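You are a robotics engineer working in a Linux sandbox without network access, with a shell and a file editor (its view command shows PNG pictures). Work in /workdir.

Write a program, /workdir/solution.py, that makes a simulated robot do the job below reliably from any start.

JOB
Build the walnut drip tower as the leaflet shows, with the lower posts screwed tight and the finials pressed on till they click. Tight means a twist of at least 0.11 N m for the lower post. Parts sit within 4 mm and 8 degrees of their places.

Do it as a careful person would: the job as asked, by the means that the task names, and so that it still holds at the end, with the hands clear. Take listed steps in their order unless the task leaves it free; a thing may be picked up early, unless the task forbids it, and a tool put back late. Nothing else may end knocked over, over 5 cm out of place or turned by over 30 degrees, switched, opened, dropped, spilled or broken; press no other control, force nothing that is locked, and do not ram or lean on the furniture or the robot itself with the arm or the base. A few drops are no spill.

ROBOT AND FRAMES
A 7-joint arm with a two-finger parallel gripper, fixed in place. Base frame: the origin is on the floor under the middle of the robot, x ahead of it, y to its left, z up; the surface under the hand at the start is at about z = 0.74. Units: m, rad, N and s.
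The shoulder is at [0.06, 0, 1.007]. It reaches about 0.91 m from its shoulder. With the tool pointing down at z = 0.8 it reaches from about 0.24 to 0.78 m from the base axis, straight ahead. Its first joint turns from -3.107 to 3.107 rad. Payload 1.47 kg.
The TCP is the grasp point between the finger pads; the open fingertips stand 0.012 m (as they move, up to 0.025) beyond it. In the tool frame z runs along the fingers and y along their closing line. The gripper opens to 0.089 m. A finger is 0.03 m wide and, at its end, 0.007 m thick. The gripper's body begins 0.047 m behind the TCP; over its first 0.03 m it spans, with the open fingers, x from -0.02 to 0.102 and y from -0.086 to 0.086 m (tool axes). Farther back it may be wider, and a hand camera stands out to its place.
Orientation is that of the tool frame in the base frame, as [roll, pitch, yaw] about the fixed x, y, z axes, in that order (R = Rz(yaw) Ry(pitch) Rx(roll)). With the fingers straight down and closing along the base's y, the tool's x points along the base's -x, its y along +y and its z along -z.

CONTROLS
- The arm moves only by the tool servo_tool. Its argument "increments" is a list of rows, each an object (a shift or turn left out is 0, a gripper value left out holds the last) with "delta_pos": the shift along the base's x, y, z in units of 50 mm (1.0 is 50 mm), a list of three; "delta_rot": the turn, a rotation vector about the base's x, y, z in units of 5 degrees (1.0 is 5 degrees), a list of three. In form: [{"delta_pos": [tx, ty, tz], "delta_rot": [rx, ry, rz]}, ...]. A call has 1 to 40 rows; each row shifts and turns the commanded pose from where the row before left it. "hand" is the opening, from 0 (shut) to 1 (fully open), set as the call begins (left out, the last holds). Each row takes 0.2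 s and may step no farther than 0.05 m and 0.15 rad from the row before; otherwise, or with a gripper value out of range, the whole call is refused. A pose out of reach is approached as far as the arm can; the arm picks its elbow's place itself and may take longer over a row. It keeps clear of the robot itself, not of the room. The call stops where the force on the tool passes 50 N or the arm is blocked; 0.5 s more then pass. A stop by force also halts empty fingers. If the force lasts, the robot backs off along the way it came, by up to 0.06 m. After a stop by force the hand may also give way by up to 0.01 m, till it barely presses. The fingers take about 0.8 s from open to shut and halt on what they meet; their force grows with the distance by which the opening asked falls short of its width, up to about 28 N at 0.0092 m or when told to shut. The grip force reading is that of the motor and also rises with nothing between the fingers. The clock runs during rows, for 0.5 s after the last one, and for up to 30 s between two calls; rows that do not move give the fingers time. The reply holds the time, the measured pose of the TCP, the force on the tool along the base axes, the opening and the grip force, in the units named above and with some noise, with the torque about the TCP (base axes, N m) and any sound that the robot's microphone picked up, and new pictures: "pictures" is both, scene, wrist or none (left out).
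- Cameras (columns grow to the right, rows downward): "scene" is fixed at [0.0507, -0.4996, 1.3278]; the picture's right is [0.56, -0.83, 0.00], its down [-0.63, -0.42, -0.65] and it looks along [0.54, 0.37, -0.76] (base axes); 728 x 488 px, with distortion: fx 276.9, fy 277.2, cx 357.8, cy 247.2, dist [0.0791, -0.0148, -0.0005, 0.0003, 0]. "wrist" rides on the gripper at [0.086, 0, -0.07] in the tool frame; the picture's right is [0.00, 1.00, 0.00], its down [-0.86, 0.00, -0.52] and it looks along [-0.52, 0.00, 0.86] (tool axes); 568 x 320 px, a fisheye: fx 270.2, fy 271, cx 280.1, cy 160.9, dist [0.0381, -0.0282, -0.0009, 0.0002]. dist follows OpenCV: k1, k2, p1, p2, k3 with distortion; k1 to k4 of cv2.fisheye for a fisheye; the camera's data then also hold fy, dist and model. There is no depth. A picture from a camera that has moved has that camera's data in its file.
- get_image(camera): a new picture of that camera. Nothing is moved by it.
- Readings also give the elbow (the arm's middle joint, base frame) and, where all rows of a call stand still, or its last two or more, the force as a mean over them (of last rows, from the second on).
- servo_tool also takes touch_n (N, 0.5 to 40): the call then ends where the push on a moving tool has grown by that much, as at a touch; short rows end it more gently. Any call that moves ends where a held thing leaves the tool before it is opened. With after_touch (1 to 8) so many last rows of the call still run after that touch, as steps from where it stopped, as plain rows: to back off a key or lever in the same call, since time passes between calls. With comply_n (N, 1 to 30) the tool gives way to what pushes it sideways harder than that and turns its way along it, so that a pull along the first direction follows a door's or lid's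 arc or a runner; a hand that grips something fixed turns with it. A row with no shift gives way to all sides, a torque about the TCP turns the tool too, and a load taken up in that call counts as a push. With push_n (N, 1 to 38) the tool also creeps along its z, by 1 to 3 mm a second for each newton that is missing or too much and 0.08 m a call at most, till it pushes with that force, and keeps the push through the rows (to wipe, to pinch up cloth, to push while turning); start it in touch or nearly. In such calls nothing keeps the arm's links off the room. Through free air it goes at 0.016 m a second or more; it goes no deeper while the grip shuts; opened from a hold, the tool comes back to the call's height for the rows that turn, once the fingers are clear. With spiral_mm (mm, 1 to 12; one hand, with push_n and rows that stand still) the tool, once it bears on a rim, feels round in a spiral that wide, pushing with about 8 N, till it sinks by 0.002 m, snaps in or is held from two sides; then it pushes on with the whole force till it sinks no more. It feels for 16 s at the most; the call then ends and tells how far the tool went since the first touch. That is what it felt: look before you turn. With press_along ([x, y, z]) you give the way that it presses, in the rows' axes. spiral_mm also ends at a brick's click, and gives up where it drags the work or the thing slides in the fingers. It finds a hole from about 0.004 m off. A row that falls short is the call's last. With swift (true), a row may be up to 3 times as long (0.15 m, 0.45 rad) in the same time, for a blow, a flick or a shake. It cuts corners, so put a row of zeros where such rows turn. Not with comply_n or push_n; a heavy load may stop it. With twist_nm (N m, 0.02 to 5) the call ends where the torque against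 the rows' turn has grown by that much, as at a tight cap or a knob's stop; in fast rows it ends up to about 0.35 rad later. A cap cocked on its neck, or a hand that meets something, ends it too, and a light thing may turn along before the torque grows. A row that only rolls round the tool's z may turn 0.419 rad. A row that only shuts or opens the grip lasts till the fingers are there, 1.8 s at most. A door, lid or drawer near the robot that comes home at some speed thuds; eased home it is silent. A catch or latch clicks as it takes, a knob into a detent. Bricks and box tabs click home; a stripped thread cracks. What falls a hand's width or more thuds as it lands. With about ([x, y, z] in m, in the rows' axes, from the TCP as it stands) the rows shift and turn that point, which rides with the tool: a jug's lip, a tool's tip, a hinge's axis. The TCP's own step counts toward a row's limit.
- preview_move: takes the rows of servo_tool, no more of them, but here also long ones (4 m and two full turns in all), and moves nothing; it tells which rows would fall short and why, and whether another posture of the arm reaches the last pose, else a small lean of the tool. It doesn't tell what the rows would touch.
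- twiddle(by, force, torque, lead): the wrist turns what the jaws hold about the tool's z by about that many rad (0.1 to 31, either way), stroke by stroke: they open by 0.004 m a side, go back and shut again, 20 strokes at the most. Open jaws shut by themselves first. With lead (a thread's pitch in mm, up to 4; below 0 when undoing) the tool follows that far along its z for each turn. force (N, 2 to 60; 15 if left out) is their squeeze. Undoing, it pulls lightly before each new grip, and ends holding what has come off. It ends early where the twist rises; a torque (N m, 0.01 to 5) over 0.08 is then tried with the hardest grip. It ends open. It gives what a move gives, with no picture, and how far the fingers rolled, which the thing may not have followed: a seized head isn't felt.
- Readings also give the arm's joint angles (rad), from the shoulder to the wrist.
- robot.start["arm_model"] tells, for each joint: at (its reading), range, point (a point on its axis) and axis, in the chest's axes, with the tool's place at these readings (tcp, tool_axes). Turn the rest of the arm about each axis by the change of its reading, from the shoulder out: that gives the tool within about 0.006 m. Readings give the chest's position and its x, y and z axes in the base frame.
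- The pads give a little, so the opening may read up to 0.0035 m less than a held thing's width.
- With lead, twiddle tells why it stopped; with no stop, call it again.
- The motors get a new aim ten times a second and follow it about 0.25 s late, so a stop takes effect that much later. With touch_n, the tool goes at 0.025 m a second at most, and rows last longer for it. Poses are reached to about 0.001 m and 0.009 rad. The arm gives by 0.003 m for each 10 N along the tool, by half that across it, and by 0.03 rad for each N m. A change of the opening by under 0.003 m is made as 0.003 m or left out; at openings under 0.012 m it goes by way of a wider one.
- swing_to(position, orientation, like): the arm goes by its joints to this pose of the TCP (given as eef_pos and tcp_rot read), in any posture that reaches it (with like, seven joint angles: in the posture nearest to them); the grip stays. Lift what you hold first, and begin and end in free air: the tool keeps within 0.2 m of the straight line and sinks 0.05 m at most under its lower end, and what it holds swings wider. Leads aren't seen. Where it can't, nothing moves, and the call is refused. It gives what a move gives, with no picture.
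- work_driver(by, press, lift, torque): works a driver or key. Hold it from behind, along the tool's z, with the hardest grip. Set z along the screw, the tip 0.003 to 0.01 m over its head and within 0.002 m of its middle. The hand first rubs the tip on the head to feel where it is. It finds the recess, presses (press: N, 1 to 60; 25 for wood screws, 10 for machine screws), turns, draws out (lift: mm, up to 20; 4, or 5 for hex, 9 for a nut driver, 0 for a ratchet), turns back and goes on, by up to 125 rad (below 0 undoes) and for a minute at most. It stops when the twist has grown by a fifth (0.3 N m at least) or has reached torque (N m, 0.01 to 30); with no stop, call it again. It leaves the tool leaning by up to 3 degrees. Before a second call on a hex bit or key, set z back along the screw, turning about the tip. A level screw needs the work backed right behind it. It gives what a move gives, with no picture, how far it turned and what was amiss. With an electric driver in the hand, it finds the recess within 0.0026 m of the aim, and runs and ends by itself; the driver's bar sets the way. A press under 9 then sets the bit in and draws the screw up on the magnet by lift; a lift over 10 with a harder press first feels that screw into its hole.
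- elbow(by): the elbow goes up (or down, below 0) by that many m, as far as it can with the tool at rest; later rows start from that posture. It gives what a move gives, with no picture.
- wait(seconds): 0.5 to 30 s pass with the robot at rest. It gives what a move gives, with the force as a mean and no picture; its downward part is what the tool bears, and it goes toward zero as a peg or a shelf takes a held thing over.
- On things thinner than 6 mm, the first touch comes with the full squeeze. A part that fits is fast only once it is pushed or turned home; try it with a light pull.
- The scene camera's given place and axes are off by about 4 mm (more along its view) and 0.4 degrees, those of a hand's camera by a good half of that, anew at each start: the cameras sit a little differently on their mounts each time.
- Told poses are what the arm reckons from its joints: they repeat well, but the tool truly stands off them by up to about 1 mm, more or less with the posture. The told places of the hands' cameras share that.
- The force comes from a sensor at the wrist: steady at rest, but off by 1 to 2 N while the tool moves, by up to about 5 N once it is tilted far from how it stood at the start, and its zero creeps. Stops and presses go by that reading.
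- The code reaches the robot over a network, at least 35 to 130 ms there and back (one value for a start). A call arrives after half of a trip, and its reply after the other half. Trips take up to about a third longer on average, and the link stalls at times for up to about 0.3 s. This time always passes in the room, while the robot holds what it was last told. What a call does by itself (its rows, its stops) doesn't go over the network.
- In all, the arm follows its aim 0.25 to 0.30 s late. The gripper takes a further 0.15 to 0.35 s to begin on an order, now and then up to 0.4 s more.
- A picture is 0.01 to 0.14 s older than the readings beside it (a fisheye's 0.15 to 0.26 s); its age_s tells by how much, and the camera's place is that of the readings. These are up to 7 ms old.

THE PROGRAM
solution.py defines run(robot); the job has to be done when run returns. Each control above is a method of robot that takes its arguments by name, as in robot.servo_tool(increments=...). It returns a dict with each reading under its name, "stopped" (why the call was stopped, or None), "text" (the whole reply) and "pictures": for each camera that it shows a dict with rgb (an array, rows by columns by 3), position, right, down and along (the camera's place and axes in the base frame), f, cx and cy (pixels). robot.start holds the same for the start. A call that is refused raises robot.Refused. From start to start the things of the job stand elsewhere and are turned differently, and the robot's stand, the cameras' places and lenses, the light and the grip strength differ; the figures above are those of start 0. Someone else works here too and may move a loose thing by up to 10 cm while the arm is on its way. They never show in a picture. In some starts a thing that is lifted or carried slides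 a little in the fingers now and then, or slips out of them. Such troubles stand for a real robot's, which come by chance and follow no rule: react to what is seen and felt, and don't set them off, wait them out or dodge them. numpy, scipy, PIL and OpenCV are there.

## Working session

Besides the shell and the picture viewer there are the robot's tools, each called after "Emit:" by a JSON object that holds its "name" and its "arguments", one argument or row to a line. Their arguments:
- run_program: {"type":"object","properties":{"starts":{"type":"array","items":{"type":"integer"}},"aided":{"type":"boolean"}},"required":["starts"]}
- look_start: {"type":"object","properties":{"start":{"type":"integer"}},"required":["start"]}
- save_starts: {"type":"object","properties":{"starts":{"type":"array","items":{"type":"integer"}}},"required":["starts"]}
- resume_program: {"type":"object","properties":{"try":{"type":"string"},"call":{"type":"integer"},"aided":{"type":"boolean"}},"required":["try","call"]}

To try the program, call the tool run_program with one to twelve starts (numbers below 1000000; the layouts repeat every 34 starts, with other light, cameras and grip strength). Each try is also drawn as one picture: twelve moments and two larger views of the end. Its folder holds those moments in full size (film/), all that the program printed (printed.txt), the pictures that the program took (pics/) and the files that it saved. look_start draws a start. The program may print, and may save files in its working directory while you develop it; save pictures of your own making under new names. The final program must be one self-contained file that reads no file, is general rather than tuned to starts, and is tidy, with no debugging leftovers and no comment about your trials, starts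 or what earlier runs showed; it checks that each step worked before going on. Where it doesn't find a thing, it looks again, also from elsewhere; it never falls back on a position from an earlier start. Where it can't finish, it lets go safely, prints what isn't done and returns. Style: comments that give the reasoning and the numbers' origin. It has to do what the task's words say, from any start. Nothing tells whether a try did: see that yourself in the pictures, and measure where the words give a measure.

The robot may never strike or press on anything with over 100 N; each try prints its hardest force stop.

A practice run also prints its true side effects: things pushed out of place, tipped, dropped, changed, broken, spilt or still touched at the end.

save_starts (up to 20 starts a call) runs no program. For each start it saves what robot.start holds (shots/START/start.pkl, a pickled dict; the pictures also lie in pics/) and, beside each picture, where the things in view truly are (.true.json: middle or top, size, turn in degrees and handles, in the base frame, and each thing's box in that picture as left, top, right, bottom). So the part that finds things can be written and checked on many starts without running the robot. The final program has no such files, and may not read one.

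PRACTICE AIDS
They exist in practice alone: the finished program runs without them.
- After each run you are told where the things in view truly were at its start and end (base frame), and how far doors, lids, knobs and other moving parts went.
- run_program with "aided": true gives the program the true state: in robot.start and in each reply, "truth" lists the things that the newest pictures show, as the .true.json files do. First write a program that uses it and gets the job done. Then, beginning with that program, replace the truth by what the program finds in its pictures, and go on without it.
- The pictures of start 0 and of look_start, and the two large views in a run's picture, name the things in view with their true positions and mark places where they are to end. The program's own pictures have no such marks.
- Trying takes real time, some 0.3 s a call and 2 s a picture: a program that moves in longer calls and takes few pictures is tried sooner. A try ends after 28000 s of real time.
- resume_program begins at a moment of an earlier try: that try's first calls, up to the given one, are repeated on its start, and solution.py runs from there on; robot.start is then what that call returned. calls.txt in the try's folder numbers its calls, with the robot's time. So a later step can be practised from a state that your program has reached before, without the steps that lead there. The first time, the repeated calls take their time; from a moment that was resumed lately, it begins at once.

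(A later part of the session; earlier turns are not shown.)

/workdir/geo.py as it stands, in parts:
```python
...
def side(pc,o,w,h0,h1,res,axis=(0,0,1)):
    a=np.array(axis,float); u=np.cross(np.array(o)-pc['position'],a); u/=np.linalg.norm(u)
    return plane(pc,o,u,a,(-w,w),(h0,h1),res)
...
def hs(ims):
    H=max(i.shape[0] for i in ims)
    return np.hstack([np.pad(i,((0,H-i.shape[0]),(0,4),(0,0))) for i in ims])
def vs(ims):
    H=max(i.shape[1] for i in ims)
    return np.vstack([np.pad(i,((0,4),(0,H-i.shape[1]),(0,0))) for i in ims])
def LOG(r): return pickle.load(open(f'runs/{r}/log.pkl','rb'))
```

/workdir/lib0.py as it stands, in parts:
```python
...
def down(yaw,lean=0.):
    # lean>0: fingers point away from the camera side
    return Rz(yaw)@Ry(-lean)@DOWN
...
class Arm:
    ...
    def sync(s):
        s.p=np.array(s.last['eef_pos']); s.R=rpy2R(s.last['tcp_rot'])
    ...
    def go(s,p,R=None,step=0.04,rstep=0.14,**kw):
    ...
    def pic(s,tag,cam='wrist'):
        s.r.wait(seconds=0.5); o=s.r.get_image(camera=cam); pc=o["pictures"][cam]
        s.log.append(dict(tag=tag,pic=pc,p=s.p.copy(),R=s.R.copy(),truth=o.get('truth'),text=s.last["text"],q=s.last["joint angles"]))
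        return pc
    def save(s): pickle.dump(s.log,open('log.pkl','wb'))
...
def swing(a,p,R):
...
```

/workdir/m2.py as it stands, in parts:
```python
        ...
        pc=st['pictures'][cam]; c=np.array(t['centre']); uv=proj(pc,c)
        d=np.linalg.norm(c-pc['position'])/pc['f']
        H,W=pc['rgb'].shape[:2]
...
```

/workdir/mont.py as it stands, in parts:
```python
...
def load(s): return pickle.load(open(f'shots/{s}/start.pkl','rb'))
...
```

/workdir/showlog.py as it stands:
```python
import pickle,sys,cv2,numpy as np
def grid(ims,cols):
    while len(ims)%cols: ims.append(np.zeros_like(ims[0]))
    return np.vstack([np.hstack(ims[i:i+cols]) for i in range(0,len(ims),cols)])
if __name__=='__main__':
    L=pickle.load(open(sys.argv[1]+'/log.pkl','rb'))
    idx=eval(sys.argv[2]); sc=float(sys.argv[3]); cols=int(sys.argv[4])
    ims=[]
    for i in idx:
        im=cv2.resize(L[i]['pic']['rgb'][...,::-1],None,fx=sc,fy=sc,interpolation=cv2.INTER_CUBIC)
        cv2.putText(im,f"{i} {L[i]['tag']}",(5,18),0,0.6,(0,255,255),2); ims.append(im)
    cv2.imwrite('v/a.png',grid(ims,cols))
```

View /workdir/runs/006_start2/film.png

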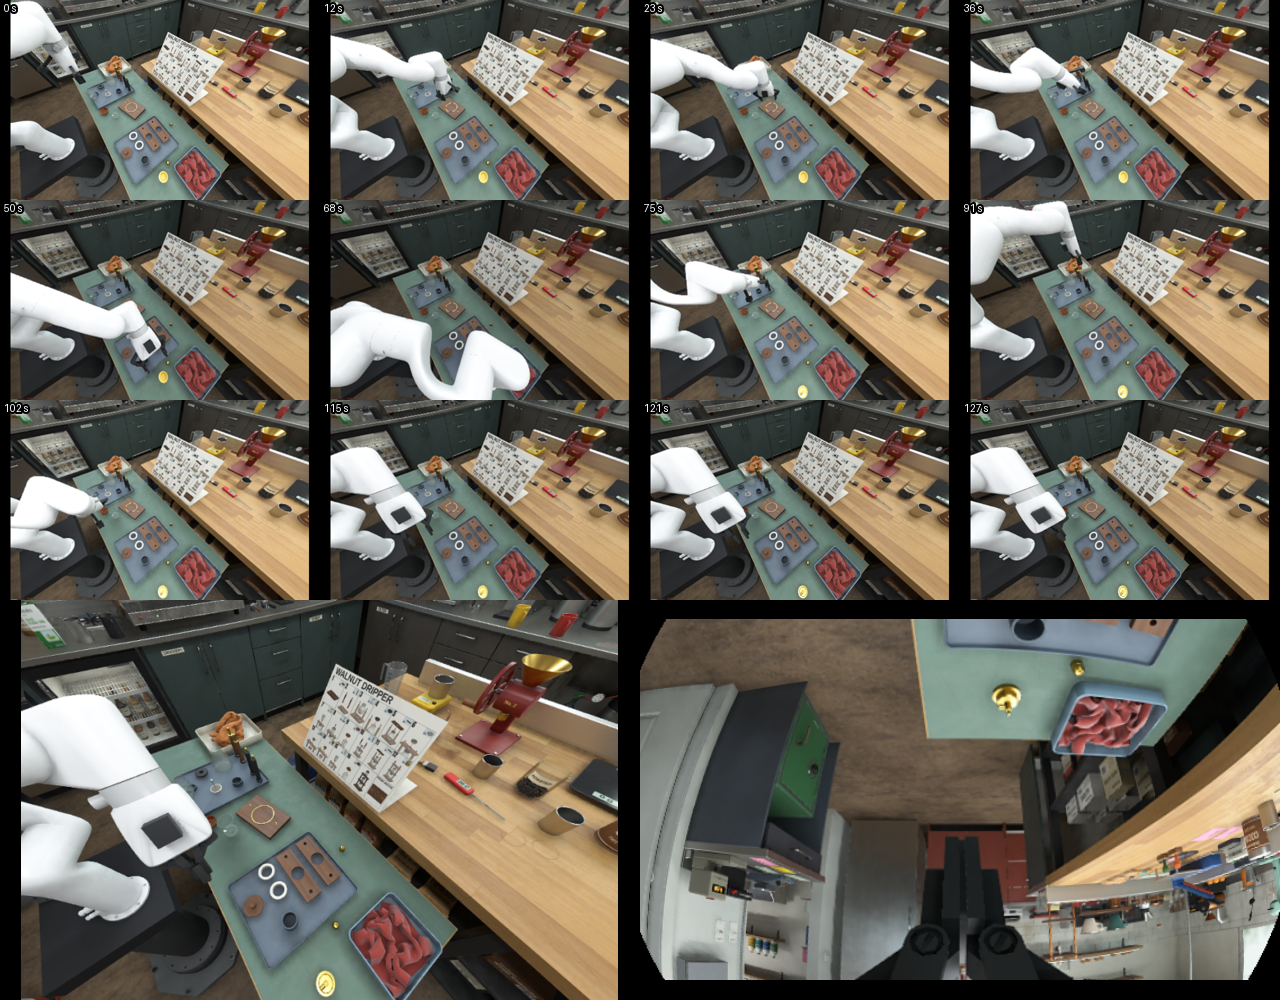

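```bash
cd /workdir; mkdir -p src; cat > src/10_geom.py <<'E'
import numpy as np
import cv2
from scipy import ndimage
from scipy.spatial.transform import Rotation

MM = 0.001
DEG = np.pi / 180
UP = np.array([0.0, 0.0, 1.0])


# ---------------------------------------------------------------- geometry

def unit(v):
    v = np.asarray(v, float)
    return v / (np.linalg.norm(v, axis=-1, keepdims=True) + 1e-12)


def turn(vector):
    """The rotation matrix of a rotation vector."""
    return Rotation.from_rotvec(np.asarray(vector, float)).as_matrix()


def turn_between(old, new):
    """The rotation vector that carries one orientation into another."""
    return Rotation.from_matrix(new @ old.T).as_rotvec()


def heading(angle):
    return np.array([np.cos(angle), np.sin(angle), 0.0])


def bearing(v):
    return np.arctan2(v[1], v[0])


def wrap(angle):
    return (angle + np.pi) % (2 * np.pi) - np.pi


def angle_between(a, b):
    return np.arccos(np.clip(unit(a) @ unit(b), -1, 1))


class Pose:
    """A place and an orientation."""

    def __init__(self, p, R=None):
        self.p = np.array(p, float)
        self.R = np.eye(3) if R is None else np.array(R, float)

    def __matmul__(self, other):
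        return Pose(self.p + self.R @ other.p, self.R @ other.R)

    def inverse(self):
        return Pose(-self.R.T @ self.p, self.R.T)

    def apply(self, points):
        return np.asarray(points, float) @ self.R.T + self.p

    def local(self, points):
        return (np.asarray(points, float) - self.p) @ self.R

    def shifted(self, shift):
        return Pose(self.p + shift, self.R)

    def raised(self, height):
        return self.shifted(UP * height)

    def nudged(self, six):
        """Shifted and turned about its own origin, along the outer axes."""
        return Pose(self.p + six[:3], turn(six[3:]) @ self.R)

    @property
    def axis(self):
        return self.R[:, 2]

    @property
    def tilt(self):
        return angle_between(self.axis, UP)

    @property
    def yaw(self):
        return bearing(self.R[:, 0])
E
cat > t_core.py <<'E'
exec(open('src/10_geom.py').read())
import pickle
np.set_printoptions(precision=4,suppress=True,linewidth=200)
class View:
    def __init__(s,pic):
        s.pic=pic; s.img=pic['rgb'].astype(np.float32)
        s.told=Pose(pic['position'],np.column_stack([pic['right'],pic['down'],pic['along']]))
    def cam(s,fix): return s.told@Pose(fix[:3],turn(fix[3:]))
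    def project(s,P,fix):
        x,y,z=np.moveaxis(s.cam(fix).local(P),-1,0); k=s.pic['dist']
        r=np.hypot(x,y)+1e-12; t=np.arctan2(r,z); t2=t*t
        q=t*(1+t2*(k[0]+t2*(k[1]+t2*(k[2]+t2*k[3]))))/r
        return np.stack([s.pic['cx']+s.pic['f']*q*x,s.pic['cy']+s.pic['fy']*q*y],-1)
    def sample(s,uv):
        return cv2.remap(s.img,uv[...,0].astype(np.float32),uv[...,1].astype(np.float32),cv2.INTER_CUBIC)
def edges(v,P,T,fix,K):
    u=v.project(P,fix); t=unit(v.project(P+1e-4*T,fix)-u); n=t[:,::-1]*[1,-1]
    S=np.arange(-K-1,K+1.01,.25)
    prof=sum(v.sample(u[:,None]+S[None,:,None]*n[:,None]+d*t[:,None]) for d in (-1,0,1))/3
    g=np.linalg.norm(ndimage.gaussian_filter1d(prof,2.4,axis=1,order=1),axis=2)*4
    pk=(g>=np.roll(g,1,1))&(g>np.roll(g,-1,1))&(abs(S)<=K)
    sc=pk*g/(g+10)*np.exp(-.5*(S/K)**2); i=np.clip(sc.argmax(1),1,len(S)-2); r=np.arange(len(u))
    a,b,c=g[r,i-1],g[r,i],g[r,i+1]
    s=S[i]+.25*np.clip(.5*(a-c)/np.minimum(a-2*b+c,-1e-6),-1,1)
    ok=(u[:,0]>8)&(u[:,0]<560)&(u[:,1]>5)&(u[:,1]<315)&(np.hypot(u[:,0]-280,u[:,1]-161)<270)&(v.sample(u[:,None])[:,0].max(1)>45)&(sc.max(1)>0)
    return u+s[:,None]*n,n,ok*b/(b+8)
def circle(r,z,c=(0,0),n=40):
    a=np.linspace(0,2*np.pi,n,endpoint=False)
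    return np.c_[c[0]+r*np.cos(a),c[1]+r*np.sin(a),0*a+z],np.c_[-np.sin(a),np.cos(a),0*a]
def rect(l,w,z):
    P=[];T=[]
    for sg in (1,-1):
        x=np.linspace(-l+.005,l-.005,36); P.append(np.c_[x,0*x+sg*w,0*x+z]); T.append(np.tile([1.,0,0],(36,1)))
        x=np.linspace(-w+.005,w-.005,20); P.append(np.c_[0*x+sg*l,x,0*x+z]); T.append(np.tile([0,1.,0],(20,1)))
    return np.vstack(P),np.vstack(T)
def cat(*a): return np.vstack([x[0] for x in a]),np.vstack([x[1] for x in a])
if __name__=='__main__':
  from scipy.optimize import least_squares
  L=pickle.load(open('runs/006_start2/log.pkl','rb'))
  V=[View(l['pic']) for l in L[:8]]
  def model(x):
    P,T=cat(rect(x[10],x[11],0),circle(x[12],x[14]),circle(x[13],x[14]))
    po=Pose(x[6:9],turn([0,0,x[9]])); return po.apply(P),T@po.R.T
  x=np.r_[np.zeros(6),.538,.004,.758,-75*DEG,.095,.06,.0455,.0425,.001]
  x0=x.copy(); sig=np.r_[[.003]*3,[.005]*3,.01,.01,.003,.1,.002,.002,.002,.002,.002]
  for K in (8,6,4,3,2,2,1.5,1.5):
    P,T=model(x); E=[edges(v,P,T,x[:6],K) for v in V]
    if K>2:
        for e in E: e[2][112:]=0
    def res(x):
        P,_=model(x)
        return np.concatenate([((v.project(P,x[:6])-e[0])*e[1]).sum(1)*e[2] for v,e in zip(V,E)]+[(x-x0)/sig*.5])
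    r=least_squares(res,x,loss='cauchy',f_scale=K/4,x_scale=sig); x=r.x
    print(K,x,np.degrees(x[9]),np.median(abs(r.fun[r.fun!=0])))
  pickle.dump(x[:6],open('fix006.pkl','wb'))
  ims=[]
  P,T=model(x)
  for v,e in zip(V,E):
    im=cv2.resize(v.pic['rgb'][...,::-1],None,fx=2.6,fy=2.6,interpolation=cv2.INTER_CUBIC)
    d=((v.project(P,x[:6])-e[0])*e[1]).sum(1); print([round(float(np.median(d[a:b][e[2][a:b]>0])),2) for a,b in((0,36),(36,56),(56,92),(92,112),(112,152),(152,192))])
    for u in v.project(P,x[:6]): cv2.circle(im,tuple(np.round((u+.5)*2.6-.5).astype(int)),1,(0,0,255),-1)
    ims.append(im)
  cv2.imwrite('v/a.png',np.vstack([ims[1],ims[7]]))
E
python3 t_core.py
```

```text
8 [-0.001   0.      0.0019  0.0033 -0.004   0.0006  0.5381  0.0033  0.7578 -1.3063  0.0943  0.0593  0.0455  0.0425  0.001 ] -74.84337581439732 0.2940354056850733
6 [-0.0015 -0.0003  0.0018  0.002  -0.0023 -0.0005  0.5381  0.0032  0.7579 -1.3045  0.0944  0.0593  0.0455  0.0425  0.001 ] -74.74228200232905 0.2644181903226739
4 [-0.0016 -0.0003  0.0018  0.0021 -0.0017 -0.0007  0.5381  0.0032  0.7579 -1.3042  0.0944  0.0593  0.0455  0.0425  0.001 ] -74.7225883962636 0.2623822184388661
3 [-0.0016 -0.0004  0.0016  0.0019 -0.0016 -0.0008  0.5382  0.0032  0.758  -1.3043  0.0945  0.0594  0.0455  0.0425  0.001 ] -74.73343646549735 0.25604414819104204
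2 [-0.0011 -0.0007  0.0014  0.0013 -0.0039  0.001   0.5382  0.0032  0.7576 -1.3073  0.0948  0.0595  0.0451  0.0424  0.0014] -74.90073197150387 0.27351244050894746
2 [-0.0008 -0.0008  0.0012  0.0008 -0.0053  0.0019  0.5381  0.0032  0.7575 -1.3086  0.0949  0.0596  0.0449  0.0423  0.0018] -74.97459575045717 0.26522232606430596
1.5 [-0.0009 -0.0007  0.0012  0.0004 -0.0046  0.0012  0.5381  0.0033  0.7578 -1.3078  0.0949  0.0596  0.0447  0.0421  0.0024] -74.9314296531563 0.24329502094046568
1.5 [-0.001  -0.0006  0.0009 -0.0001 -0.004   0.0006  0.5381  0.0033  0.7581 -1.3075  0.095   0.0596  0.0447  0.0421  0.0026] -74.91458106159398 0.2274512811890151
[0.04, -0.84, -0.45, 0.66, 0.22, -0.05]
[-0.31, -1.08, 0.4, 0.51, -0.17, -0.18]
[-0.1, 0.18, 0.15, -0.16, -0.12, -0.26]
[0.29, -0.04, 0.43, -0.29, 0.27, 0.14]
[0.01, -0.35, -0.72, 0.31, 0.13, 0.23]
[0.01, 0.45, 0.01, 0.08, -0.06, -0.02]
[-0.31, 0.13, -0.54, 0.25, -0.05, -0.03]
[-0.03, 0.22, -0.0, -0.03, 0.09, -0.04]
```

View /workdir/v/a.png

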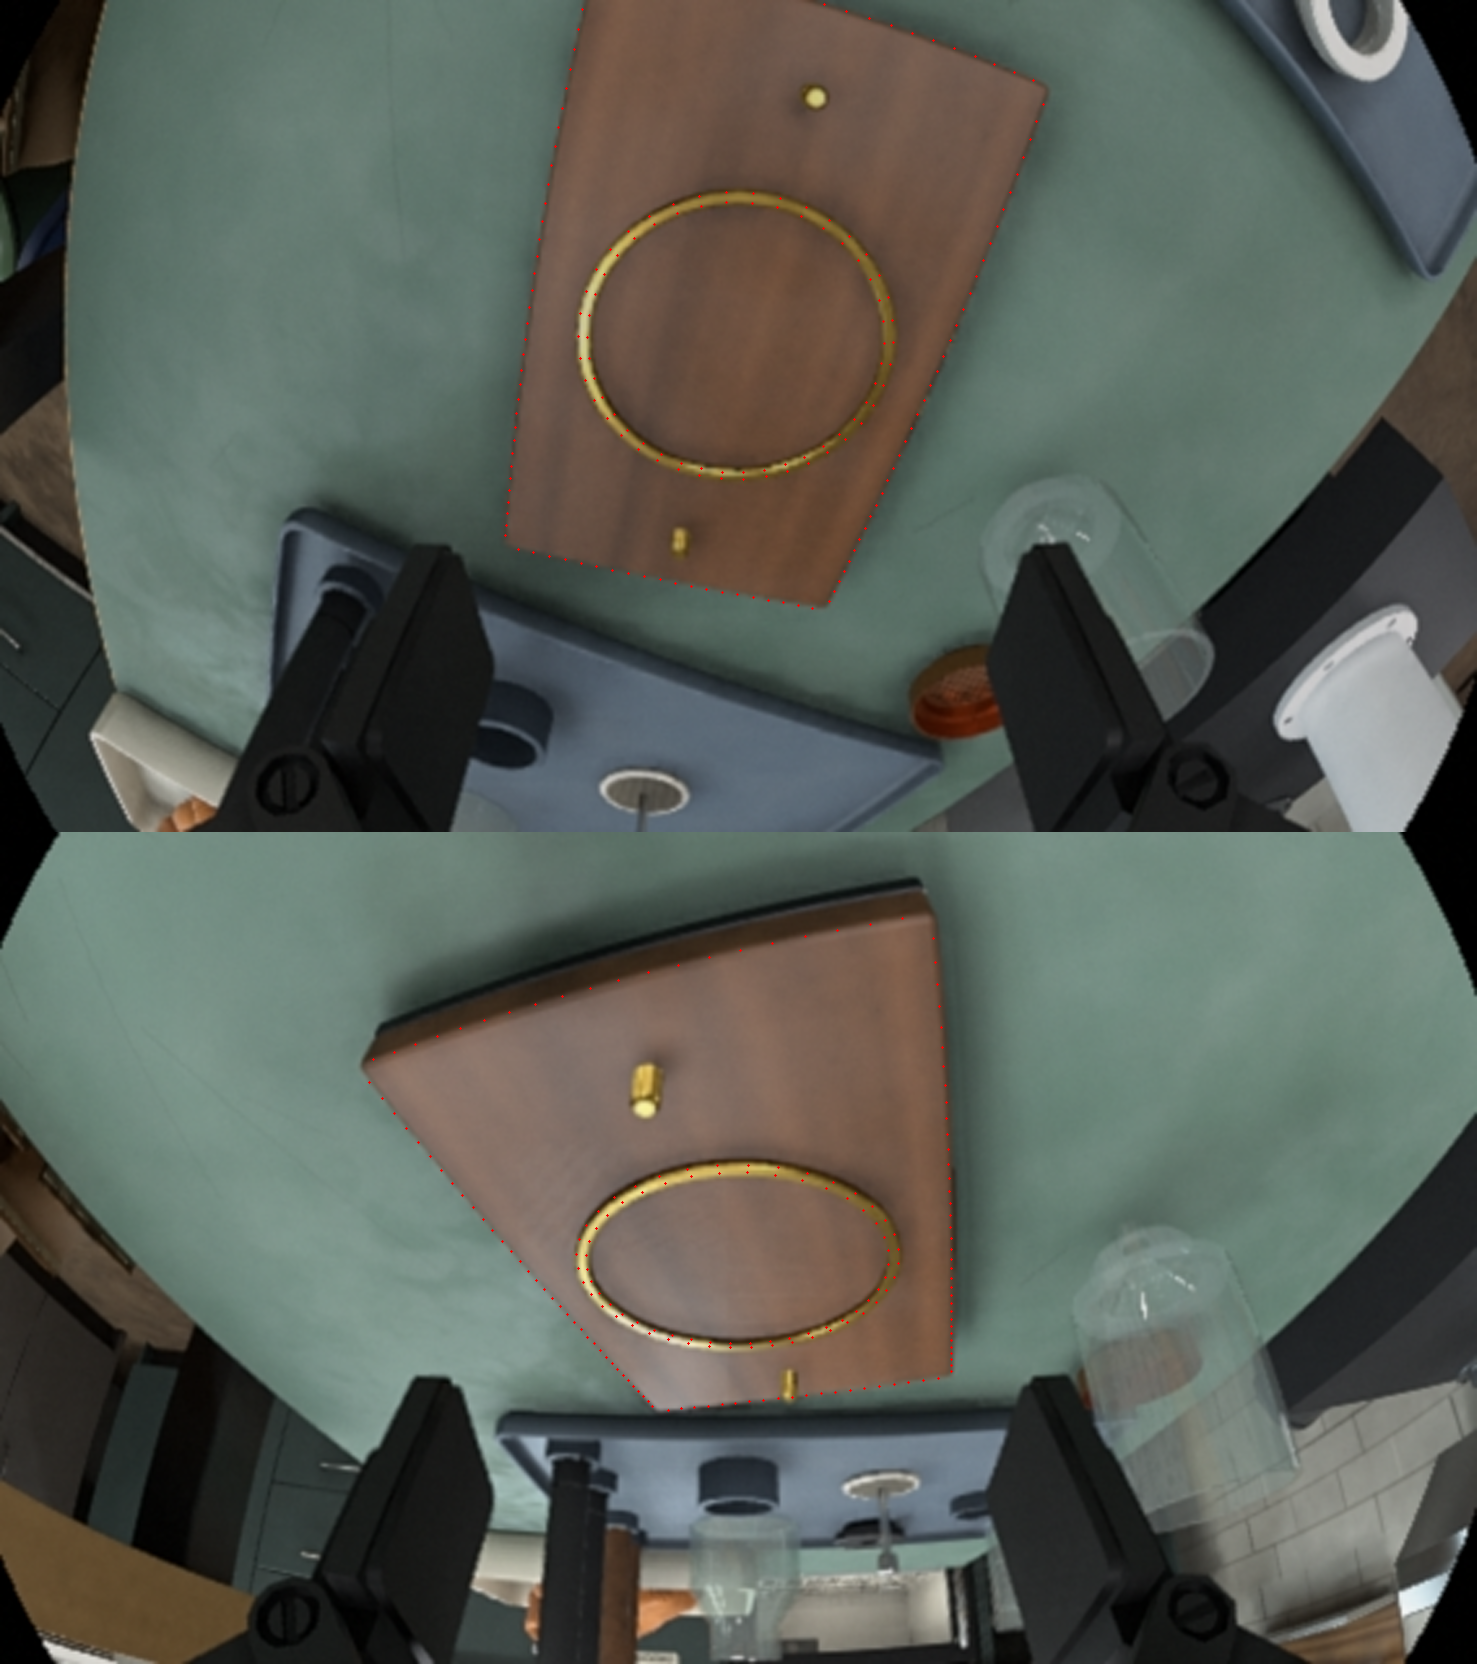

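```bash
cd /workdir; cat >> geo.py <<'E'
def fixed(pc,fix):
    pc=dict(pc); R=np.column_stack([pc['right'],pc['down'],pc['along']])
    pc['position']=pc['position']+R@fix[:3]; R=R@Rot.from_rotvec(fix[3:]).as_matrix()
    pc['right'],pc['down'],pc['along']=R.T; return pc
def ray(pc,uv):
    x=(uv[0]-pc['cx'])/pc['f'];y=(uv[1]-pc['cy'])/pc['fy'];td=np.hypot(x,y);t=td;k=pc['dist']
    for _ in range(10): t=td/(1+t*t*(k[0]+t*t*(k[1]+t*t*(k[2]+t*t*k[3]))))
    return np.sin(t)*(x*pc['right']+y*pc['down'])/td+np.cos(t)*pc['along']
def tri(*obs):
    A=0;b=0
    for pc,uv in obs:
        d=ray(pc,uv);M=np.eye(3)-np.outer(d,d);A=A+M;b=b+M@pc['position']
    return np.linalg.solve(A,b)
E
cat > m1.py <<'E'
from geo import *
fix=pickle.load(open('fix006.pkl','rb'))
L=[fixed(l['pic'],fix) for l in LOG('006_start2')]
def px(i,x,y): 
    k=i-8; x-=767*(k%2); y-=432*(k//2); return L[i],(567-((x+.5)/1.35-.5),319-((y+.5)/1.35-.5))
v=tri(px(9,1252,135),px(10,209,768),px(8,449,126)); print(v)
f=tri(px(9,1043,170),px(10,579,838),px(8,223,195)); print(f)
h=tri(px(9,932,232),px(10,498,592)); print(h)
r=0.00014
cv2.imwrite('v/b.png',vs([hs([side(L[9],[*v[:2],.74],.03,-.01,.055,r),side(L[8],[*v[:2],.74],.03,-.01,.055,r),side(L[9],[*f[:2],.74],.016,-.01,.03,r),side(L[9],[*h[:2],.746],.03,-.015,.055,r)]),
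hs([side(L[15],[.351,-.271,.746],.035,-.015,.035,r),side(L[15],[.434,-.28,.746],.035,-.015,.035,r),side(L[14],[.356,.102,.74],.035,-.015,.035,r)]),
hs([side(L[12],[.621,.24,.746],.02,-.01,.165,r*2),side(L[12],[.619,.395,.746],.02,-.01,.165,r*2),side(L[11],[.621,.185,.746],.02,-.01,.165,r*2),side(L[12],[.62,.34,.746],.02,-.01,.165,r*2),side(L[11],[.53,.359,.746],.05,-.02,.12,r*2),side(L[7],[.408,.009,.74],.04,-.02,.12,r*2),side(L[11],[.536,.225,.746],.035,-.02,.04,r*2)])]))
E
python3 m1.py
```

```text
[ 0.4126 -0.54    0.7885]
[ 0.5142 -0.4627  0.763 ]
[ 0.416  -0.3737  0.785 ]
```

View /workdir/v/b.png

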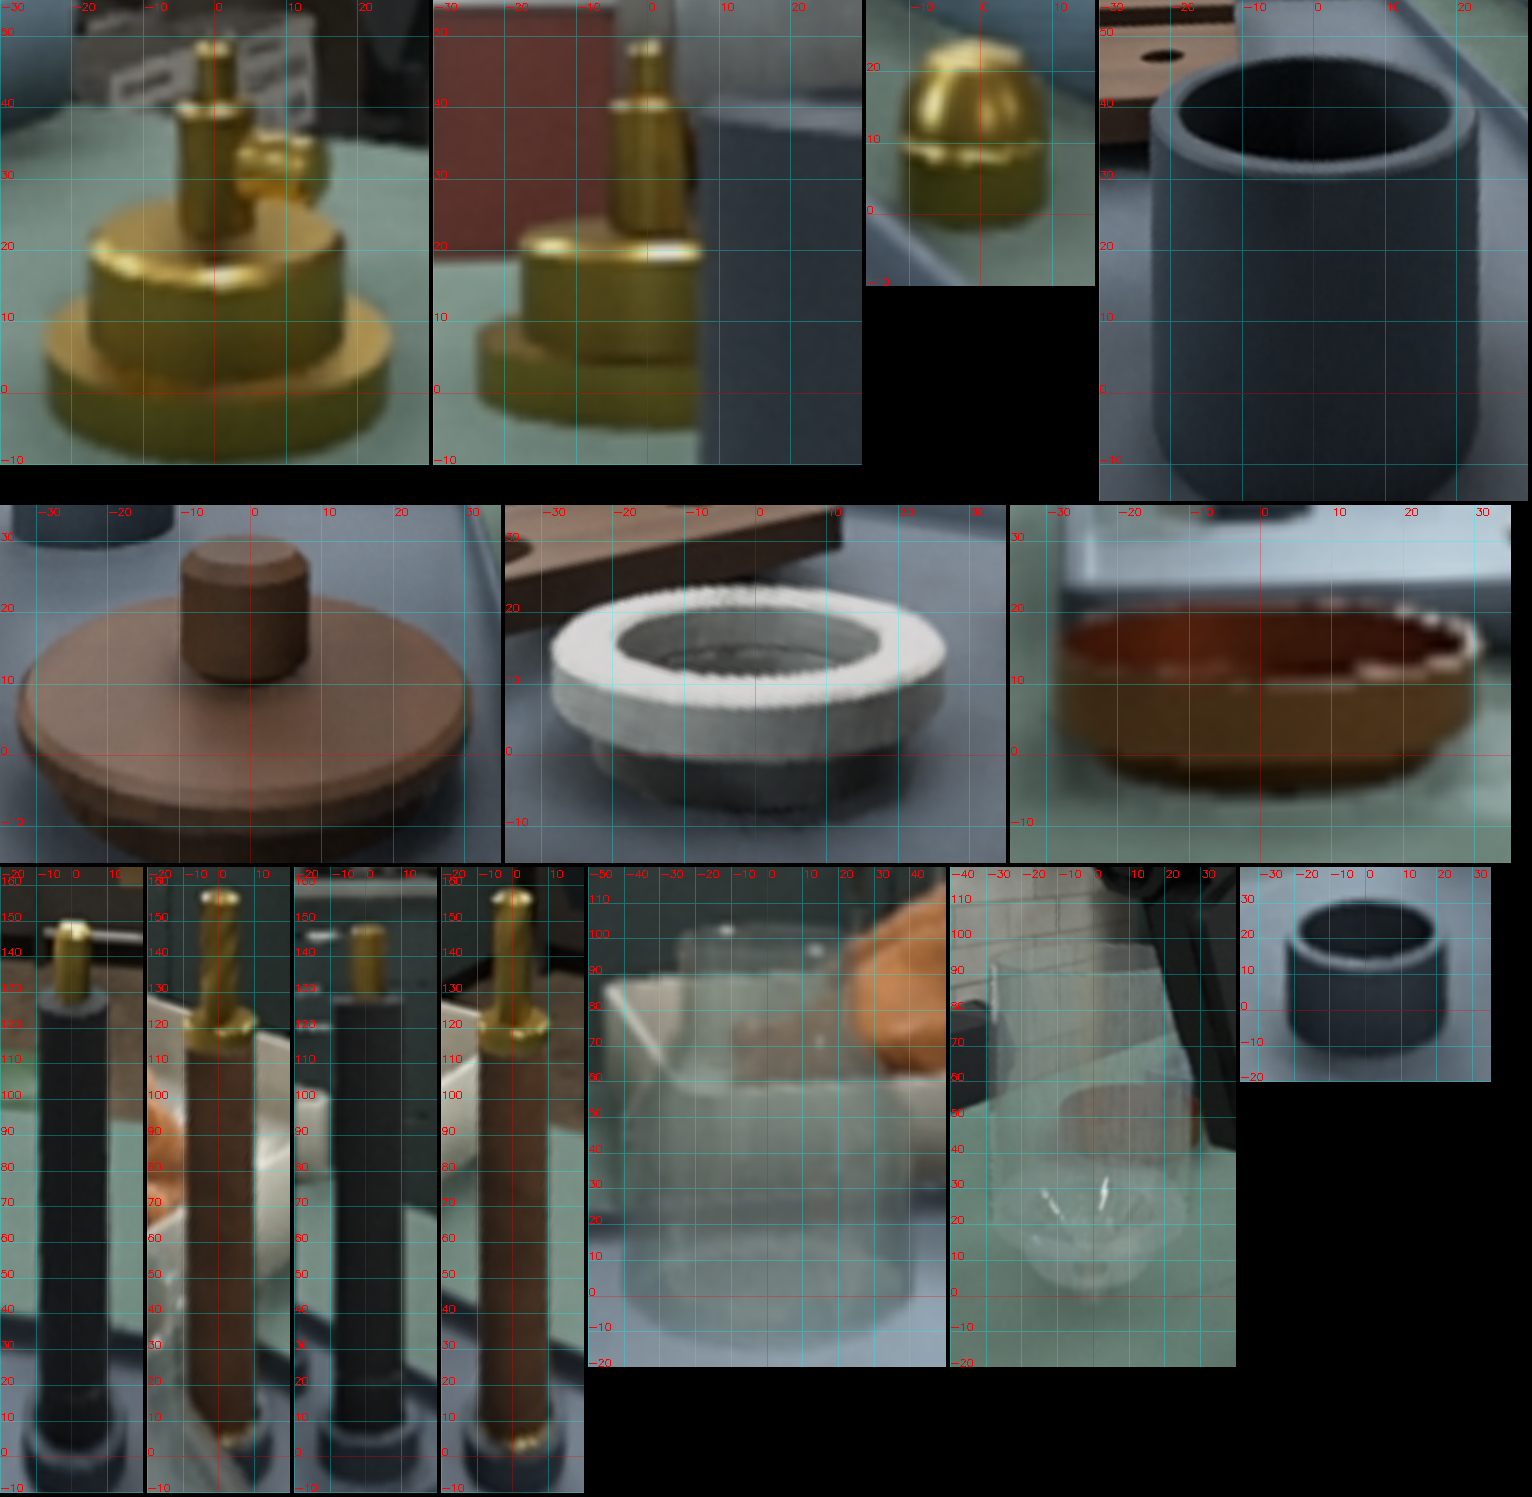

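```bash
cd /workdir; cat lib0.py > solution.py; cat >> solution.py <<'E'
def short(o): return ' | '.join(l for l in o['text'].split('\n') if not l.startswith(('chest','elbow','joints allow','joint angles')))
def run(robot):
    a=Arm(robot); d=np.radians
    swing(a,[0.45,0,1.1],down(np.pi))
    swing(a,[0.3,-0.3,1.05],down(d(180)))
    for yaw in (125,215,35):
        swing(a,[0.22,-0.38,1.07],down(d(yaw))); a.pic('grip','scene')
    a.last=robot.servo_tool(increments=[{}]*6,hand=0.2); a.pic('grip','scene')
    a.last=robot.servo_tool(increments=[{}]*6,hand=1)
    swing(a,[0.35,-0.2,1.1],down(d(230),d(55))); a.pic('pole')
    swing(a,[0.45,0,1.1],down(np.pi))
    for dp in ([0.04,0,0],[0,0,0],[0.001,0,0],[0.0003,0,0],[0,0,-.0005],[0,0.04,0]):
        o=robot.servo_tool(increments=[dict(delta_pos=list(np.array(dp)/.05))]); print(dp,o['time'],o['eef_pos'],o['tcp_rot'])
        o=robot.wait(seconds=.5); print('   ',o['time'],o['eef_pos'],o['tcp_rot'])
    a.last=o; a.sync()
    a.go([0.556,0.24,0.95],down(d(180)),hand=.5); a.pic('post')
    a.go([0.556,0.24,0.872],down(d(180)),step=.02); a.pic('post')
    a.last=robot.servo_tool(increments=[{}],hand=0); print(short(a.last)); a.pic('held')
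    a.go([0.556,0.24,0.95],down(d(180)),step=.02); print(short(robot.wait(seconds=1)))
    a.go([0.556,0.24,1.07],down(d(180)))
    S=np.array([.454,-.121,0])+.072*np.array([np.cos(d(22)),np.sin(d(22)),0])
    a.go([*S[:2],1.07],down(d(180))); a.go([*S[:2],.90],down(d(180)));a.go([*S[:2],.90],down(d(180))); a.pic('over')
    a.go([*S[:2],.88],down(d(180)),step=.002,touch_n=3); print(short(a.last)); a.pic('touch')
    a.last=robot.servo_tool(increments=[{}]*4,push_n=8,spiral_mm=4); print(short(a.last)); a.sync(); a.pic('spiral')
    a.last=robot.twiddle(by=30,force=20,torque=.15,lead=1.0); print(short(a.last)); a.sync(); a.pic('tw')
    a.last=robot.twiddle(by=30,force=20,torque=.15,lead=1.0); print(short(a.last)); a.sync(); a.pic('tw')
    a.save()
E
```

```text
(no output)
```

Emit:
{"name": "run_program", "arguments": {
  "starts": [0],
  "aided": true
}}

```text
start 0: the program ran to its end; ended at 186 s after 60 calls; force stops 0; side effects: none; picture: runs/007_start0/film.png
truly, at the start (base frame, m): walnut tower base middle [0.454, -0.121, 0.754], turned -158.0 degrees; upper post middle [0.556, 0.085, 0.82], turned -90.0 degrees; tower shelf middle [0.544, -0.425, 0.758], turned -90.0 degrees; white seat ring middle [0.384, -0.355, 0.754], turned -90.0 degrees; upper post middle [0.556, 0.03, 0.82], turned -90.0 degrees; tower shelf middle [0.462, -0.425, 0.758], turned -90.0 degrees; white seat ring middle [0.384, -0.43, 0.754], turned -90.0 degrees; drip carafe middle [0.466, 0.205, 0.796], turned -90.0 degrees; carafe cover middle [0.371, 0.22, 0.753], turned -90.0 degrees; brew glass middle [0.421, 0.038, 0.793], turned 109.0 degrees; stone filter middle [0.339, 0.101, 0.775], turned 156.0 degrees; shower dish middle [0.254, -0.095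, 0.748], turned 44.0 degrees; drip valve middle [0.337, -0.6, 0.754], turned 111.0 degrees; water glass middle [0.28, 0.211, 0.794], turned 5.0 degrees; tower lid middle [0.308, -0.4, 0.76], turned -90.0 degrees; lower post middle [0.556, 0.24, 0.824], turned -90.0 degrees
truly, at the end (base frame, m): walnut tower base middle [0.464, -0.121, 0.754], turned -149.0 degrees; upper post middle [0.556, 0.085, 0.82], turned -90.0 degrees; tower shelf middle [0.544, -0.425, 0.758], turned -90.0 degrees; white seat ring middle [0.384, -0.355, 0.754], turned -90.0 degrees; upper post middle [0.556, 0.03, 0.82], turned -90.0 degrees; tower shelf middle [0.462, -0.425, 0.758], turned -90.0 degrees; white seat ring middle [0.384, -0.43, 0.754], turned -90.0 degrees; drip carafe middle [0.466, 0.205, 0.796], turned -90.0 degrees; carafe cover middle [0.371, 0.22, 0.753], turned -90.0 degrees; brew glass middle [0.421, 0.038, 0.793], turned 109.0 degrees; stone filter middle [0.339, 0.101, 0.775], turned 156.0 degrees; shower dish middle [0.254, -0.095, 0.748], turned 44.0 degrees; drip valve middle [0.337, -0.6, 0.754], turned 111.0 degrees; water glass middle [0.28, 0.211, 0.794], turned 5.0 degrees; tower lid middle [0.308, -0.4, 0.76], turned -90.0 degrees; lower post middle [0.526, -0.084, 0.837], turned -76.0 degrees
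0, 0.04, 0] 43.9 [0.4914, 0.0397, 1.1001] [-3.142, -0.003, -0.002]
    45.0 [0.4913, 0.0395, 1.1] [-3.14, -0.003, -0.002]
time: 53.8 | eef_pos: [0.5556, 0.2404, 0.8721] | tcp_rot: [3.136, -0.003, -0.004] | wrist_force: [-0.6, -0.1, 2.1] | mean force: [-0.24, 0.12, 0.14] | ft_torque: [-0.05, 0.03, 0.0] | gripper_width: 0.0201 | grip_force: 28.3
time: 57.9 | eef_pos: [0.5561, 0.2402, 0.949] | tcp_rot: [-3.136, -0.002, -0.003] | wrist_force: [-0.7, 0.2, -1.4] | mean force: [-0.59, 0.23, -1.43] | ft_torque: [-0.03, -0.1, 0.0] | gripper_width: 0.0201 | grip_force: 27.9
STOP time: 67.4
eef_pos: [0.5218, -0.0937, 0.8925]
tcp_rot: [-3.142, 0.008, 0.004]
wrist_force: [0.4, 0.2, -0.7]
ft_torque: [-0.02, 0.06, 0.01]
gripper_width: 0.0201
grip_force: 28.1
joint angles: [-0.136, 0.099, -0.065, 2.145, 0.007, 0.906, -0.209]
elbow: [0.1399, -0.014, 1.293]
joints allow a turn about the tool's z of: [3.316, -2.793]
chest position: [0.0, -0.0, 1.007]
chest axes: [[1.0, 0.0, 0.0], [0.0, 1.0, 0.0], [0.0, 0.0, 1.0]]
stopped in row 7: the force on the tool changed by as much as was asked; the commanded pose now lies on the row's line, as far along as the tool got
short 0.012547714973528315 [np.float64(0.5207572375288088), np.float64(-0.09402832527405433), 0.88] [ 0.5218 -0.0937  0.8925]
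time: 67.4 | eef_pos: [0.5218, -0.0937, 0.8925] | tcp_rot: [-3.142, 0.008, 0.004] | wrist_force: [0.4, 0.2, -0.7] | ft_torque: [-0.02, 0.06, 0.01] | gripper_width: 0.0201 | grip_force: 28.1 | stopped in row 7: the force on the tool changed by as much as was asked; the commanded pose now lies on the row's line, as far along as the tool got
time: 85.7 | eef_pos: [0.5247, -0.0844, 0.8876] | tcp_rot: [3.134, 0.002, -0.016] | wrist_force: [-1.0, -7.5, 5.4] | mean force: [-0.96, 0.06, 6.63] | ft_torque: [-0.02, -0.06, 0.02] | gripper_width: 0.0201 | grip_force: 27.7 | the tool went since the first touch: [0.0043, 0.0091, -0.0007]
time: 149.1 | eef_pos: [0.5262, -0.0846, 0.885] | tcp_rot: [3.138, 0.004, -2.8] | wrist_force: [-0.2, 0.0, -0.1] | mean force: [-0.25, 0.02, -0.81] | ft_torque: [0.0, -0.04, 0.0] | gripper_width: 0.0312 | grip_force: 0.1 | fingers rolled: 18.5 | strokes: 7
time: 185.1 | eef_pos: [0.5254, -0.0855, 0.884] | tcp_rot: [-3.133, 0.009, -1.845] | wrist_force: [-0.3, 0.4, -0.2] | mean force: [-0.33, 0.42, -0.13] | ft_torque: [-0.05, -0.04, 0.0] | gripper_width: 0.0312 | grip_force: 0.1 | fingers rolled: 5.568 | strokes: 4 | stopped: the twist at the wrist rose to the torque asked for
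```

```bash
cd /workdir; cat runs/007*/printed.txt | cut -c1-700; python3 -c "
from geo import *
L=LOG('007_start0')
ims=[L[i]['pic']['rgb'][...,::-1] for i in range(4)]
cv2.imwrite('v/b.png',grid(ims,2))
"; python3 showlog.py runs/007_start0 "range(4,13)" 0.9 3
```

```text
swing [ 0.     -0.293  -0.      1.9601 -0.      1.4745  0.    ] [0.028, -0.295, -0.023, 1.962, -0.009, 1.471, 0.007] None
swing [-0.8961 -0.3221 -0.      2.1286 -0.      1.335  -0.8961] [-0.892, -0.321, -0.002, 2.128, -0.002, 1.337, -0.895] None
swing [-1.1723 -0.2264 -0.      1.9839 -0.      1.3841 -0.2123] [-1.077, -0.225, -0.087, 1.981, -0.014, 1.388, -0.197] None
swing [-1.1723 -0.2264  0.      1.9839  0.      1.3841 -1.7831] [-1.189, -0.225, 0.014, 1.983, 0.005, 1.386, -1.785] None
swing [-1.1723 -0.2264 -0.      1.9839 -0.      1.3841  1.3585] [-1.253, -0.229, 0.072, 1.986, 0.017, 1.381, 1.344] None
swing [-0.0705 -0.1533  0.      2.0218 -0.7659  1.8667 -0.9424] [-0.126, -0.155, 0.052, 2.026, -0.763, 1.859, -0.951] None
swing [ 0.     -0.293  -0.      1.9601 -0.      1.4745  0.    ] [-0.028, -0.297, 0.024, 1.962, 0.007, 1.473, -0.003] None
[0.04, 0, 0] 33.6 [0.4892, -0.0009, 1.1011] [-3.14, -0.003, -0.002]
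    34.7 [0.4892, -0.0008, 1.101] [-3.14, -0.003, -0.002]
[0, 0, 0] 36.4 [0.4901, 0.0001, 1.0997] [-3.14, -0.002, -0.002]
    37.4 [0.49, -0.0, 1.0999] [-3.14, -0.003, -0.002]
[0.001, 0, 0] 38.2 [0.4907, 0.0008, 1.0998] [-3.14, -0.003, -0.002]
    39.3 [0.4907, 0.0007, 1.0998] [-3.14, -0.003, -0.002]
[0.0003, 0, 0] 40.1 [0.4907, 0.0007, 1.0998] [-3.14, -0.003, -0.002]
    41.2 [0.4907, 0.0007, 1.0998] [-3.14, -0.003, -0.002]
[0, 0, -0.0005] 42.0 [0.4907, 0.0007, 1.0998] [-3.14, -0.003, -0.002]
    43.1 [0.4907, 0.0007, 1.0998] [-3.14, -0.003, -0.002]
[0, 0.04, 0] 43.9 [0.4914, 0.0397, 1.1001] [-3.142, -0.003, -0.002]
    45.0 [0.4913, 0.0395, 1.1] [-3.14, -0.003, -0.002]
time: 53.8 | eef_pos: [0.5556, 0.2404, 0.8721] | tcp_rot: [3.136, -0.003, -0.004] | wrist_force: [-0.6, -0.1, 2.1] | mean force: [-0.24, 0.12, 0.14] | ft_torque: [-0.05, 0.03, 0.0] | gripper_width: 0.0201 | grip_force: 28.3
time: 57.9 | eef_pos: [0.5561, 0.2402, 0.949] | tcp_rot: [-3.136, -0.002, -0.003] | wrist_force: [-0.7, 0.2, -1.4] | mean force: [-0.59, 0.23, -1.43] | ft_torque: [-0.03, -0.1, 0.0] | gripper_width: 0.0201 | grip_force: 27.9
STOP time: 67.4
eef_pos: [0.5218, -0.0937, 0.8925]
tcp_rot: [-3.142, 0.008, 0.004]
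wrist_force: [0.4, 0.2, -0.7]
ft_torque: [-0.02, 0.06, 0.01]
gripper_width: 0.0201
grip_force: 28.1
joint angles: [-0.136, 0.099, -0.065, 2.145, 0.007, 0.906, -0.209]
elbow: [0.1399, -0.014, 1.293]
joints allow a turn about the tool's z of: [3.316, -2.793]
chest position: [0.0, -0.0, 1.007]
chest axes: [[1.0, 0.0, 0.0], [0.0, 1.0, 0.0], [0.0, 0.0, 1.0]]
stopped in row 7: the force on the tool changed by as much as was asked; the commanded pose now lies on the row's line, as far along as the tool got
short 0.012547714973528315 [np.float64(0.5207572375288088), np.float64(-0.09402832527405433), 0.88] [ 0.5218 -0.0937  0.8925]
time: 67.4 | eef_pos: [0.5218, -0.0937, 0.8925] | tcp_rot: [-3.142, 0.008, 0.004] | wrist_force: [0.4, 0.2, -0.7] | ft_torque: [-0.02, 0.06, 0.01] | gripper_width: 0.0201 | grip_force: 28.1 | stopped in row 7: the force on the tool changed by as much as was asked; the commanded pose now lies on the row's line, as far along as the tool got
time: 85.7 | eef_pos: [0.5247, -0.0844, 0.8876] | tcp_rot: [3.134, 0.002, -0.016] | wrist_force: [-1.0, -7.5, 5.4] | mean force: [-0.96, 0.06, 6.63] | ft_torque: [-0.02, -0.06, 0.02] | gripper_width: 0.0201 | grip_force: 27.7 | the tool went since the first touch: [0.0043, 0.0091, -0.0007]
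time: 149.1 | eef_pos: [0.5262, -0.0846, 0.885] | tcp_rot: [3.138, 0.004, -2.8] | wrist_force: [-0.2, 0.0, -0.1] | mean force: [-0.25, 0.02, -0.81] | ft_torque: [0.0, -0.04, 0.0] | gripper_width: 0.0312 | grip_force: 0.1 | fingers rolled: 18.5 | strokes: 7
time: 185.1 | eef_pos: [0.5254, -0.0855, 0.884] | tcp_rot: [-3.133, 0.009, -1.845] | wrist_force: [-0.3, 0.4, -0.2] | mean force: [-0.33, 0.42, -0.13] | ft_torque: [-0.05, -0.04, 0.0] | gripper_width: 0.0312 | grip_force: 0.1 | fingers rolled: 5.568 | strokes: 4 | stopped: the twist at the wrist rose to the torque asked for
```

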